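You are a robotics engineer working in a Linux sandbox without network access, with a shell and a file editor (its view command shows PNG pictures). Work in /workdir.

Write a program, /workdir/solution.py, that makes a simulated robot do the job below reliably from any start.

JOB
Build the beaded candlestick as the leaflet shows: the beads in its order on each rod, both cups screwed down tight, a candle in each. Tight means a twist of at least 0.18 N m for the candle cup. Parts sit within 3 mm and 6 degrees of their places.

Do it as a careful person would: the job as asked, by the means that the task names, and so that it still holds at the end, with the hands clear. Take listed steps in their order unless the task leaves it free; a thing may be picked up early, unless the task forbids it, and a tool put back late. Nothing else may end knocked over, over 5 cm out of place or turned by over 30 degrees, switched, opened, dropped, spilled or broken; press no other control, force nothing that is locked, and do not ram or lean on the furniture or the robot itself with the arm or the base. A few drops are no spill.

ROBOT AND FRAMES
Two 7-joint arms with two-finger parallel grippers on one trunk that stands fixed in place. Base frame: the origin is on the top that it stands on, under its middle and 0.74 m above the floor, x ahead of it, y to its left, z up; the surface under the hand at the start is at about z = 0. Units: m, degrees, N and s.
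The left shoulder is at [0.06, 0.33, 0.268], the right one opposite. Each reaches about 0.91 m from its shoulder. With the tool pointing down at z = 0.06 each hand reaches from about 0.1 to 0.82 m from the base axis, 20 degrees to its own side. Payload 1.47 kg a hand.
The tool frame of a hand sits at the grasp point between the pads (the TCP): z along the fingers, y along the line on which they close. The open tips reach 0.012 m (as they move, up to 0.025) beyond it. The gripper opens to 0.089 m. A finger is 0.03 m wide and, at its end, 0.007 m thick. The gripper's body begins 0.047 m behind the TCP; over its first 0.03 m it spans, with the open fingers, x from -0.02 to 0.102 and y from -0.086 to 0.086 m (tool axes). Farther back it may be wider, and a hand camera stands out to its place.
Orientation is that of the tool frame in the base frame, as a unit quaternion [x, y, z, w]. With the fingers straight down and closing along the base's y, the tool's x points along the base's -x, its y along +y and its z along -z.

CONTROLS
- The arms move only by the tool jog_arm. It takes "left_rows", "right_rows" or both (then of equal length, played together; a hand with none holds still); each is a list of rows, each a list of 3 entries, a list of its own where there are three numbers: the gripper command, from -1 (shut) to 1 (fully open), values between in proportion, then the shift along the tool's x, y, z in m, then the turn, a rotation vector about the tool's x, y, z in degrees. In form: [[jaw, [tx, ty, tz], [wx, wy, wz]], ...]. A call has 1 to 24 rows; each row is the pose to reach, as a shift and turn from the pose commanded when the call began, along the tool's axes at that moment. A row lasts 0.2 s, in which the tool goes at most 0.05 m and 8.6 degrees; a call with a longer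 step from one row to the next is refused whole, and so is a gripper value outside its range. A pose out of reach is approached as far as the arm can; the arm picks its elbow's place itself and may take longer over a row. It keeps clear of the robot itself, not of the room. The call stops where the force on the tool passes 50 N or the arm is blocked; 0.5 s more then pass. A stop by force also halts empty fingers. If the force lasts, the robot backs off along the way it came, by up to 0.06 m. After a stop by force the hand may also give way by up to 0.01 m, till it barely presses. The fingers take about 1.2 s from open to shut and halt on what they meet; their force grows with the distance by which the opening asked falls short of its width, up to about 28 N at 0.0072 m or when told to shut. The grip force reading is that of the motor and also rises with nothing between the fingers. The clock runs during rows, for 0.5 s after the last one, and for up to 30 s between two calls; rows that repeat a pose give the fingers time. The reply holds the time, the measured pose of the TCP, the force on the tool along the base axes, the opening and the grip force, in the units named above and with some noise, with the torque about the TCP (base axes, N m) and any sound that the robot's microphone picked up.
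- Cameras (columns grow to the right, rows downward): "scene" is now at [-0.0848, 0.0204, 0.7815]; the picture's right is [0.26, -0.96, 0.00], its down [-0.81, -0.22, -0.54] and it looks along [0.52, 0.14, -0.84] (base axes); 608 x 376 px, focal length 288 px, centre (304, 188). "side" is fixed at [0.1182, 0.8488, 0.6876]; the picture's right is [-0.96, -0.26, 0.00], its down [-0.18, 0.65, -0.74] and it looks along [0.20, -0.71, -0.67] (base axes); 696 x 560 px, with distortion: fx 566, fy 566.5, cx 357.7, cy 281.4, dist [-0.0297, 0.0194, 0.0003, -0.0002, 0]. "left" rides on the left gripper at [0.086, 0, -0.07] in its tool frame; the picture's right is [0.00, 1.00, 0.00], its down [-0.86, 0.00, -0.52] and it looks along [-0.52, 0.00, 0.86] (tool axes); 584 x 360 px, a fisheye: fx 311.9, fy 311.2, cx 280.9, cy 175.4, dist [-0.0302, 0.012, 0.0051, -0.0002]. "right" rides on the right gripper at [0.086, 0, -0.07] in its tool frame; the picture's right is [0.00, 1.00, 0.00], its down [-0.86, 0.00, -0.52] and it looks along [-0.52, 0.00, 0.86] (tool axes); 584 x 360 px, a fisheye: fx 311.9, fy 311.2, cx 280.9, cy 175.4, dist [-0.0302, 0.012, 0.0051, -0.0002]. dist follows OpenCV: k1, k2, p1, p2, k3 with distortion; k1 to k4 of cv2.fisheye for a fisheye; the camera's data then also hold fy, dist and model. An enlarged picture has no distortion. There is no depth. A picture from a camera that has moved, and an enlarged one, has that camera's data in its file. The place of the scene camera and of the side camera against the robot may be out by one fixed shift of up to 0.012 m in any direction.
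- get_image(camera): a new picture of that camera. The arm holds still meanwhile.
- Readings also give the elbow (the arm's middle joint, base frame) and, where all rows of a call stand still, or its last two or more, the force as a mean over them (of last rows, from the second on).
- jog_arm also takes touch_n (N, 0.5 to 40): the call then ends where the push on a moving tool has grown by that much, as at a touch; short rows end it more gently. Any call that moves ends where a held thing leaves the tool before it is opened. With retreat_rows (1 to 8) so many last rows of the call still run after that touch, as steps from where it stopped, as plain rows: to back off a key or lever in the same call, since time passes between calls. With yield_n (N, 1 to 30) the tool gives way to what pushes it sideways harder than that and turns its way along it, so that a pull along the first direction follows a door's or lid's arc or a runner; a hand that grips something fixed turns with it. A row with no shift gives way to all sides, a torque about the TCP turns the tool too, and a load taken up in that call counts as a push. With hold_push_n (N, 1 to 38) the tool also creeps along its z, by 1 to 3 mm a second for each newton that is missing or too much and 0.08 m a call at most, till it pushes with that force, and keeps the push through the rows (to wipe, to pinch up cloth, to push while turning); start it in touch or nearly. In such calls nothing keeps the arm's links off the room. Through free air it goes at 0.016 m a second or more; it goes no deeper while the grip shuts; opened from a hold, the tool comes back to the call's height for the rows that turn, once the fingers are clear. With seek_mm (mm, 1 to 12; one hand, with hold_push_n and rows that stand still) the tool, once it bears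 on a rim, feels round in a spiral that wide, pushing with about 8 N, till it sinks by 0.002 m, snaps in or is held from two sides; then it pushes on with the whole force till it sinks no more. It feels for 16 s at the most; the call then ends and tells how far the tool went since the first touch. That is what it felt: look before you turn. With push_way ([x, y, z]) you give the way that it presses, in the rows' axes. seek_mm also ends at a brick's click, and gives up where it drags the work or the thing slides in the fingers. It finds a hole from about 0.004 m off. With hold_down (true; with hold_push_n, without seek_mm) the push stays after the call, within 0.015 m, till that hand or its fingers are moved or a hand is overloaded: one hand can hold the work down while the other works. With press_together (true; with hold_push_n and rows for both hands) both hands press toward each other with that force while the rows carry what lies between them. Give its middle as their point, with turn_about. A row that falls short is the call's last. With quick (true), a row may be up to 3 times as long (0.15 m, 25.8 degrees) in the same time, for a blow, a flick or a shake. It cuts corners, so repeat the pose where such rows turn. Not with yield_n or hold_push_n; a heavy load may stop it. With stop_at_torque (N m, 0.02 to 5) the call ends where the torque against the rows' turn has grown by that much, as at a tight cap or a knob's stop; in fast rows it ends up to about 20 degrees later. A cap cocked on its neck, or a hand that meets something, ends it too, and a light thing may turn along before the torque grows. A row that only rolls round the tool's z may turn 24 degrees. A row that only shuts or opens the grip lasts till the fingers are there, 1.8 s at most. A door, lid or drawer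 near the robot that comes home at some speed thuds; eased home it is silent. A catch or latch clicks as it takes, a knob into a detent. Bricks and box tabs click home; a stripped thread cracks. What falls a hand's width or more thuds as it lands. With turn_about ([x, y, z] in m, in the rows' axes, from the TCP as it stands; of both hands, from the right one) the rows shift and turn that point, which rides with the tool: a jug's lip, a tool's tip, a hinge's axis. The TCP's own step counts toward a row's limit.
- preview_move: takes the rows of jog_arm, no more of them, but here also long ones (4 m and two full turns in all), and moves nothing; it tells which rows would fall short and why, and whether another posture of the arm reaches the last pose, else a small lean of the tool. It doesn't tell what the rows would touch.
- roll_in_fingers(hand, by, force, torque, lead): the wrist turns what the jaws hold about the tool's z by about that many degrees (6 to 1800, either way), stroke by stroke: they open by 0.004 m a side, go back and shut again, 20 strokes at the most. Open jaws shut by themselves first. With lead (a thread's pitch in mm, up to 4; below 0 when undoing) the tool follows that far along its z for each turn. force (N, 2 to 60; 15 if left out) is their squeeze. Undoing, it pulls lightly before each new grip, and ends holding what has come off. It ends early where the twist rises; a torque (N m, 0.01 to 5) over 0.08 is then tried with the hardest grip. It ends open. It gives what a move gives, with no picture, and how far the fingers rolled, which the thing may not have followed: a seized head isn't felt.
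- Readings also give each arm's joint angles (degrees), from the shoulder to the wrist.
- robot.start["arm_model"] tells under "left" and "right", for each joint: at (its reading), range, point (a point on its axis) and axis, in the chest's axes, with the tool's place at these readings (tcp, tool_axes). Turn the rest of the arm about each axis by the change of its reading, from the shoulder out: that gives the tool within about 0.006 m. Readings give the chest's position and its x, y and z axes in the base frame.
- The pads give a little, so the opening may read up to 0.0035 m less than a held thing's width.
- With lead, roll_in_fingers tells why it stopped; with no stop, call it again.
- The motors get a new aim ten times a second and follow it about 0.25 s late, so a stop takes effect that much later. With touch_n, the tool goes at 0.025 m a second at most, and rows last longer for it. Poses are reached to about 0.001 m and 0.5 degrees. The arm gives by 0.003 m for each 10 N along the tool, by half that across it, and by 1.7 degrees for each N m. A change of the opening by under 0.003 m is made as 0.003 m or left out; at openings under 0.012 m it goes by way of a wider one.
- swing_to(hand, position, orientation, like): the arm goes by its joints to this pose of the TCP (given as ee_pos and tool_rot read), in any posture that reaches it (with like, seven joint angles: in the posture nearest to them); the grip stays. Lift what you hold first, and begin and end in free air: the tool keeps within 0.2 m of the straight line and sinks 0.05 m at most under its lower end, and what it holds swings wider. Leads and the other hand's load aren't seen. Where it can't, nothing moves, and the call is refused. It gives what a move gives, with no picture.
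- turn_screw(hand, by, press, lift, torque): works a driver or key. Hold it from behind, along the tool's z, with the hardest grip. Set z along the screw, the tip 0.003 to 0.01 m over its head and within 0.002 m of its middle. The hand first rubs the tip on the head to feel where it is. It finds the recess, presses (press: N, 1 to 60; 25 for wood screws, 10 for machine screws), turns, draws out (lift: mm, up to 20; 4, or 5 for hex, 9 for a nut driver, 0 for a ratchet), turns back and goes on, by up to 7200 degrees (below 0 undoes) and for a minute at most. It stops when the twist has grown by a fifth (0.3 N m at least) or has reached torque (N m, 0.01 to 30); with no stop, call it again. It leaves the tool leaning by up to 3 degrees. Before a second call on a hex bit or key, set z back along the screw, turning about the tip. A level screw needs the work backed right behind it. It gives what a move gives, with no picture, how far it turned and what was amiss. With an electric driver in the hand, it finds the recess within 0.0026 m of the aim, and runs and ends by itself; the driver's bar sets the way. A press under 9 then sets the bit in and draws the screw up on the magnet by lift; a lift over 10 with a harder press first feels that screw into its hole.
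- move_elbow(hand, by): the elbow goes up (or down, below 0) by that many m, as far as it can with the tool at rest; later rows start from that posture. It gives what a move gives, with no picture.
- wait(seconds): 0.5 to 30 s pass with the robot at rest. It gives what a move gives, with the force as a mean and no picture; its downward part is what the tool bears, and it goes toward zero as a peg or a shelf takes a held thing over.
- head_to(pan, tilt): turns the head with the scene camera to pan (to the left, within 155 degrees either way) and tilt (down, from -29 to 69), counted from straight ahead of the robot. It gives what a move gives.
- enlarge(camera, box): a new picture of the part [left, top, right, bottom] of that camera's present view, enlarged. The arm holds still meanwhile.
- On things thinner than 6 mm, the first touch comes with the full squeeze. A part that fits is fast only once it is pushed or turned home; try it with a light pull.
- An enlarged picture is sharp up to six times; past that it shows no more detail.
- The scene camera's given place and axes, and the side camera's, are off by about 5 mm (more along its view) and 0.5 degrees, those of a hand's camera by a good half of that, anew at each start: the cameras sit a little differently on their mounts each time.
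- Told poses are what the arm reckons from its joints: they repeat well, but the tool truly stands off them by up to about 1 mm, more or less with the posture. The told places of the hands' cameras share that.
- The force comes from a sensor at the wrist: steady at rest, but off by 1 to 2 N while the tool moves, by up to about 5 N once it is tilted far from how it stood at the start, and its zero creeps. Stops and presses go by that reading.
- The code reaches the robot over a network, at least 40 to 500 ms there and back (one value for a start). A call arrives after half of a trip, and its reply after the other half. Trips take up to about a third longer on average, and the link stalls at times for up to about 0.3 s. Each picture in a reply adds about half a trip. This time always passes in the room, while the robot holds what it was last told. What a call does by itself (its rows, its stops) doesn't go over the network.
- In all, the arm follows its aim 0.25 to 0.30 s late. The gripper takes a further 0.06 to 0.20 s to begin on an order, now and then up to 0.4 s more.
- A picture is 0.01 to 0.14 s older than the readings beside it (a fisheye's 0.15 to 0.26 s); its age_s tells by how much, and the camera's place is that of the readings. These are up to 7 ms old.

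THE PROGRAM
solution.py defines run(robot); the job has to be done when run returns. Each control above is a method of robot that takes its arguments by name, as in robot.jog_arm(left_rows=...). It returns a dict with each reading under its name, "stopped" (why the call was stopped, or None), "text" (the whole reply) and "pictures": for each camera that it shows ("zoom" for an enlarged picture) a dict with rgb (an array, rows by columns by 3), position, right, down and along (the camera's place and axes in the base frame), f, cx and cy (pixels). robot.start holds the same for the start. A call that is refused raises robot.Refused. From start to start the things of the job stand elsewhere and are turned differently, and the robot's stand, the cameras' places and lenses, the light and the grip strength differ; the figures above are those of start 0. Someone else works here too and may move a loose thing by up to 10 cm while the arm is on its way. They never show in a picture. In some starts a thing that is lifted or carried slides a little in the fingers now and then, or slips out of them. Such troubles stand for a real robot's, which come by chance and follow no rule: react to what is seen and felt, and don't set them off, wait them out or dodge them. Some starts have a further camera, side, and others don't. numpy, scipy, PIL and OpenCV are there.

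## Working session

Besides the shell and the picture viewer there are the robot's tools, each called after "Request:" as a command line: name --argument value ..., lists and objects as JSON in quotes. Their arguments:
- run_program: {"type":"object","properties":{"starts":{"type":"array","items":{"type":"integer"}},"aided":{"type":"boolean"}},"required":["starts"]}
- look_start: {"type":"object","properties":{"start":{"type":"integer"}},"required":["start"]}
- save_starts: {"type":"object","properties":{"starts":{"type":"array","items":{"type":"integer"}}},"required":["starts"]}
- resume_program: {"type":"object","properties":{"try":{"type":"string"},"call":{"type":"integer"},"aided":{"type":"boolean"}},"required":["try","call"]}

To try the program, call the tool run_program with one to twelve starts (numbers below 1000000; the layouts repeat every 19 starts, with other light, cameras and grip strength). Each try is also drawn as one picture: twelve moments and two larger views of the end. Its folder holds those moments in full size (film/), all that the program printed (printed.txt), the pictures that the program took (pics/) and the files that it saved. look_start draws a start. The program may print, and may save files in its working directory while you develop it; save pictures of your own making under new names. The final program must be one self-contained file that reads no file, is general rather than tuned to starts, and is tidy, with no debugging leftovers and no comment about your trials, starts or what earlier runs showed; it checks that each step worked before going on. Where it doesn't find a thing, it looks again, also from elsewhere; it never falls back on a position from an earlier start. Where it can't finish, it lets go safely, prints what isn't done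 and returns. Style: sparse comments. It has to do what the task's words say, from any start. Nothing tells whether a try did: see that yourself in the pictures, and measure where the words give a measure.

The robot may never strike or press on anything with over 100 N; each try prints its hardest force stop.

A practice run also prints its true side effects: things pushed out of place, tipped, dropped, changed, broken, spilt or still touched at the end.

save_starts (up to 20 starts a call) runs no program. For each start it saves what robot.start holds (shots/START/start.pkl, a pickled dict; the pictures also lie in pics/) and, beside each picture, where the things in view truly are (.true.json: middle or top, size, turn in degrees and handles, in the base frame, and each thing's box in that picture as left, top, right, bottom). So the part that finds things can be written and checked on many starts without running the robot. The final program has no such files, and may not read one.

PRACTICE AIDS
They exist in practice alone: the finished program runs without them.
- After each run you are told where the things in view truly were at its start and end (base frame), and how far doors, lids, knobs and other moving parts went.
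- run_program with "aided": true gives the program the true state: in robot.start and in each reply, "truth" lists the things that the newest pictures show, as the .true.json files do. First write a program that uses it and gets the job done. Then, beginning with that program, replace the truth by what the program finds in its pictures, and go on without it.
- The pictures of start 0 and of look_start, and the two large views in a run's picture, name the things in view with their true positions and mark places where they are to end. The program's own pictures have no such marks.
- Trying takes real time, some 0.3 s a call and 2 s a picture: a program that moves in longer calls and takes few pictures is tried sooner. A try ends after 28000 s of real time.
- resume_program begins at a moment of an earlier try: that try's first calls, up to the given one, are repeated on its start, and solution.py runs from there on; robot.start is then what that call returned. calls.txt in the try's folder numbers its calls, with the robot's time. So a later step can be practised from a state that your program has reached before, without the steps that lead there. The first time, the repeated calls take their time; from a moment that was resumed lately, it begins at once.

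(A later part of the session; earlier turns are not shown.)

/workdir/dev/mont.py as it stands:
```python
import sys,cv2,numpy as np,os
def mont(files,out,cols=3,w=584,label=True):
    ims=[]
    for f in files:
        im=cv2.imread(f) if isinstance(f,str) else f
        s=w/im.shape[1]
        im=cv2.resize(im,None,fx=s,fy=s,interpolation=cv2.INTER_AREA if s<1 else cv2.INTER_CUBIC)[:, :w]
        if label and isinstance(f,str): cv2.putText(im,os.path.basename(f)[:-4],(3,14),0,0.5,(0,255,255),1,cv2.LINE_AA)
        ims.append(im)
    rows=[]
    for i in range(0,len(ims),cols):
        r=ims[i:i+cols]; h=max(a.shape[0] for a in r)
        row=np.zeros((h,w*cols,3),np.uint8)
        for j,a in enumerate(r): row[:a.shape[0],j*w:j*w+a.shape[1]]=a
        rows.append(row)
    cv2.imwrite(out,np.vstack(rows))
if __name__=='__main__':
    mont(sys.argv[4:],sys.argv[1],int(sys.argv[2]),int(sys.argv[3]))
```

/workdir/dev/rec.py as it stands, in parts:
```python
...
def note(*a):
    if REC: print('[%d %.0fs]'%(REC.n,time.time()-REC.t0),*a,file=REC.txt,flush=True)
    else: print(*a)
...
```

```bash
cd /workdir; export OMP_NUM_THREADS=1 OPENBLAS_NUM_THREADS=1; python3 dev/tops.py 047 130:235,142,135,140 131:327,196,389,118 132:192,184,279,136 133:401,73,303,94 134:203,200,250,113 136:312,186,393,128 138:199,101,293,68 140:191,183,287,157 148:340,162,242,182; cmp solution.py runs/047_start148/solution.py && echo same; grep -c "note(\|truth\|open(\|pickle" solution.py
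```

```text
same
0
```

View /workdir/view/m.png

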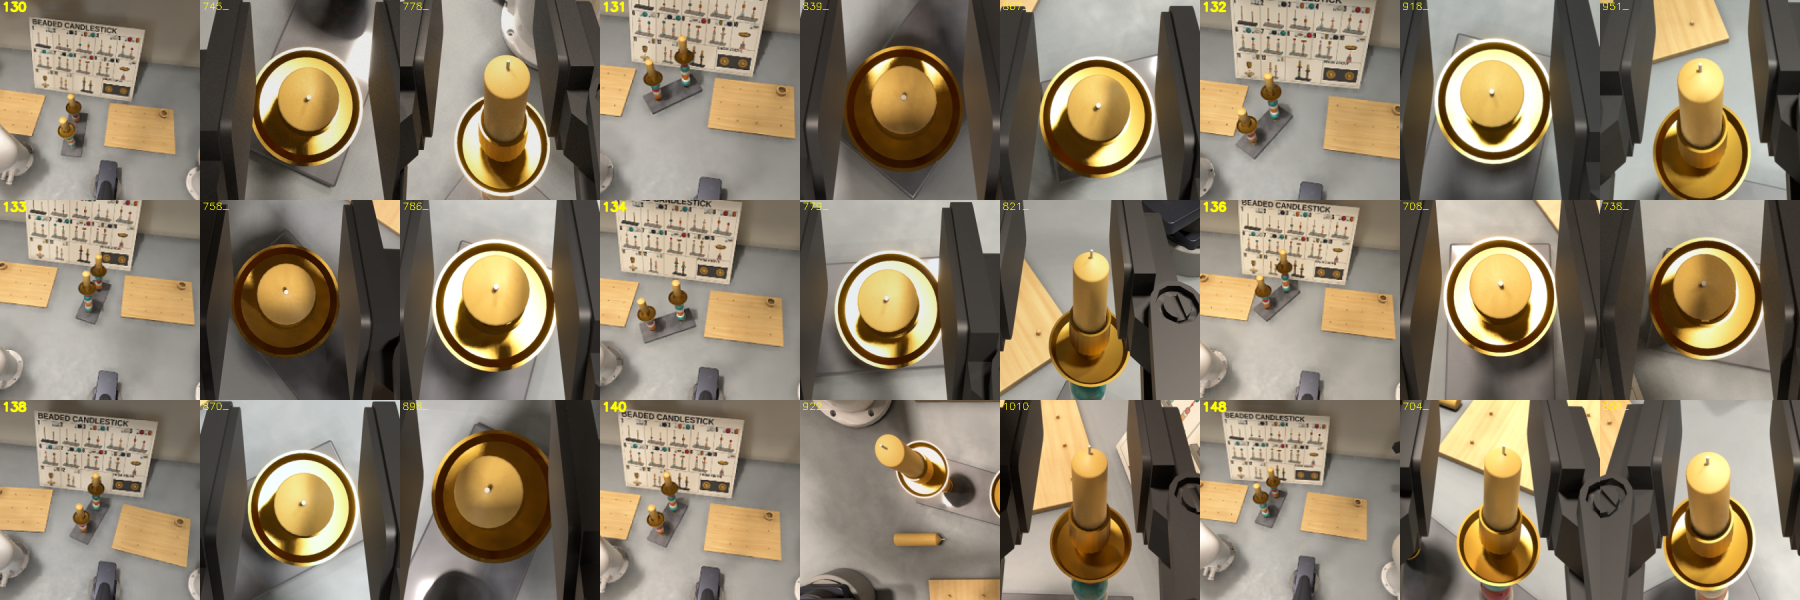

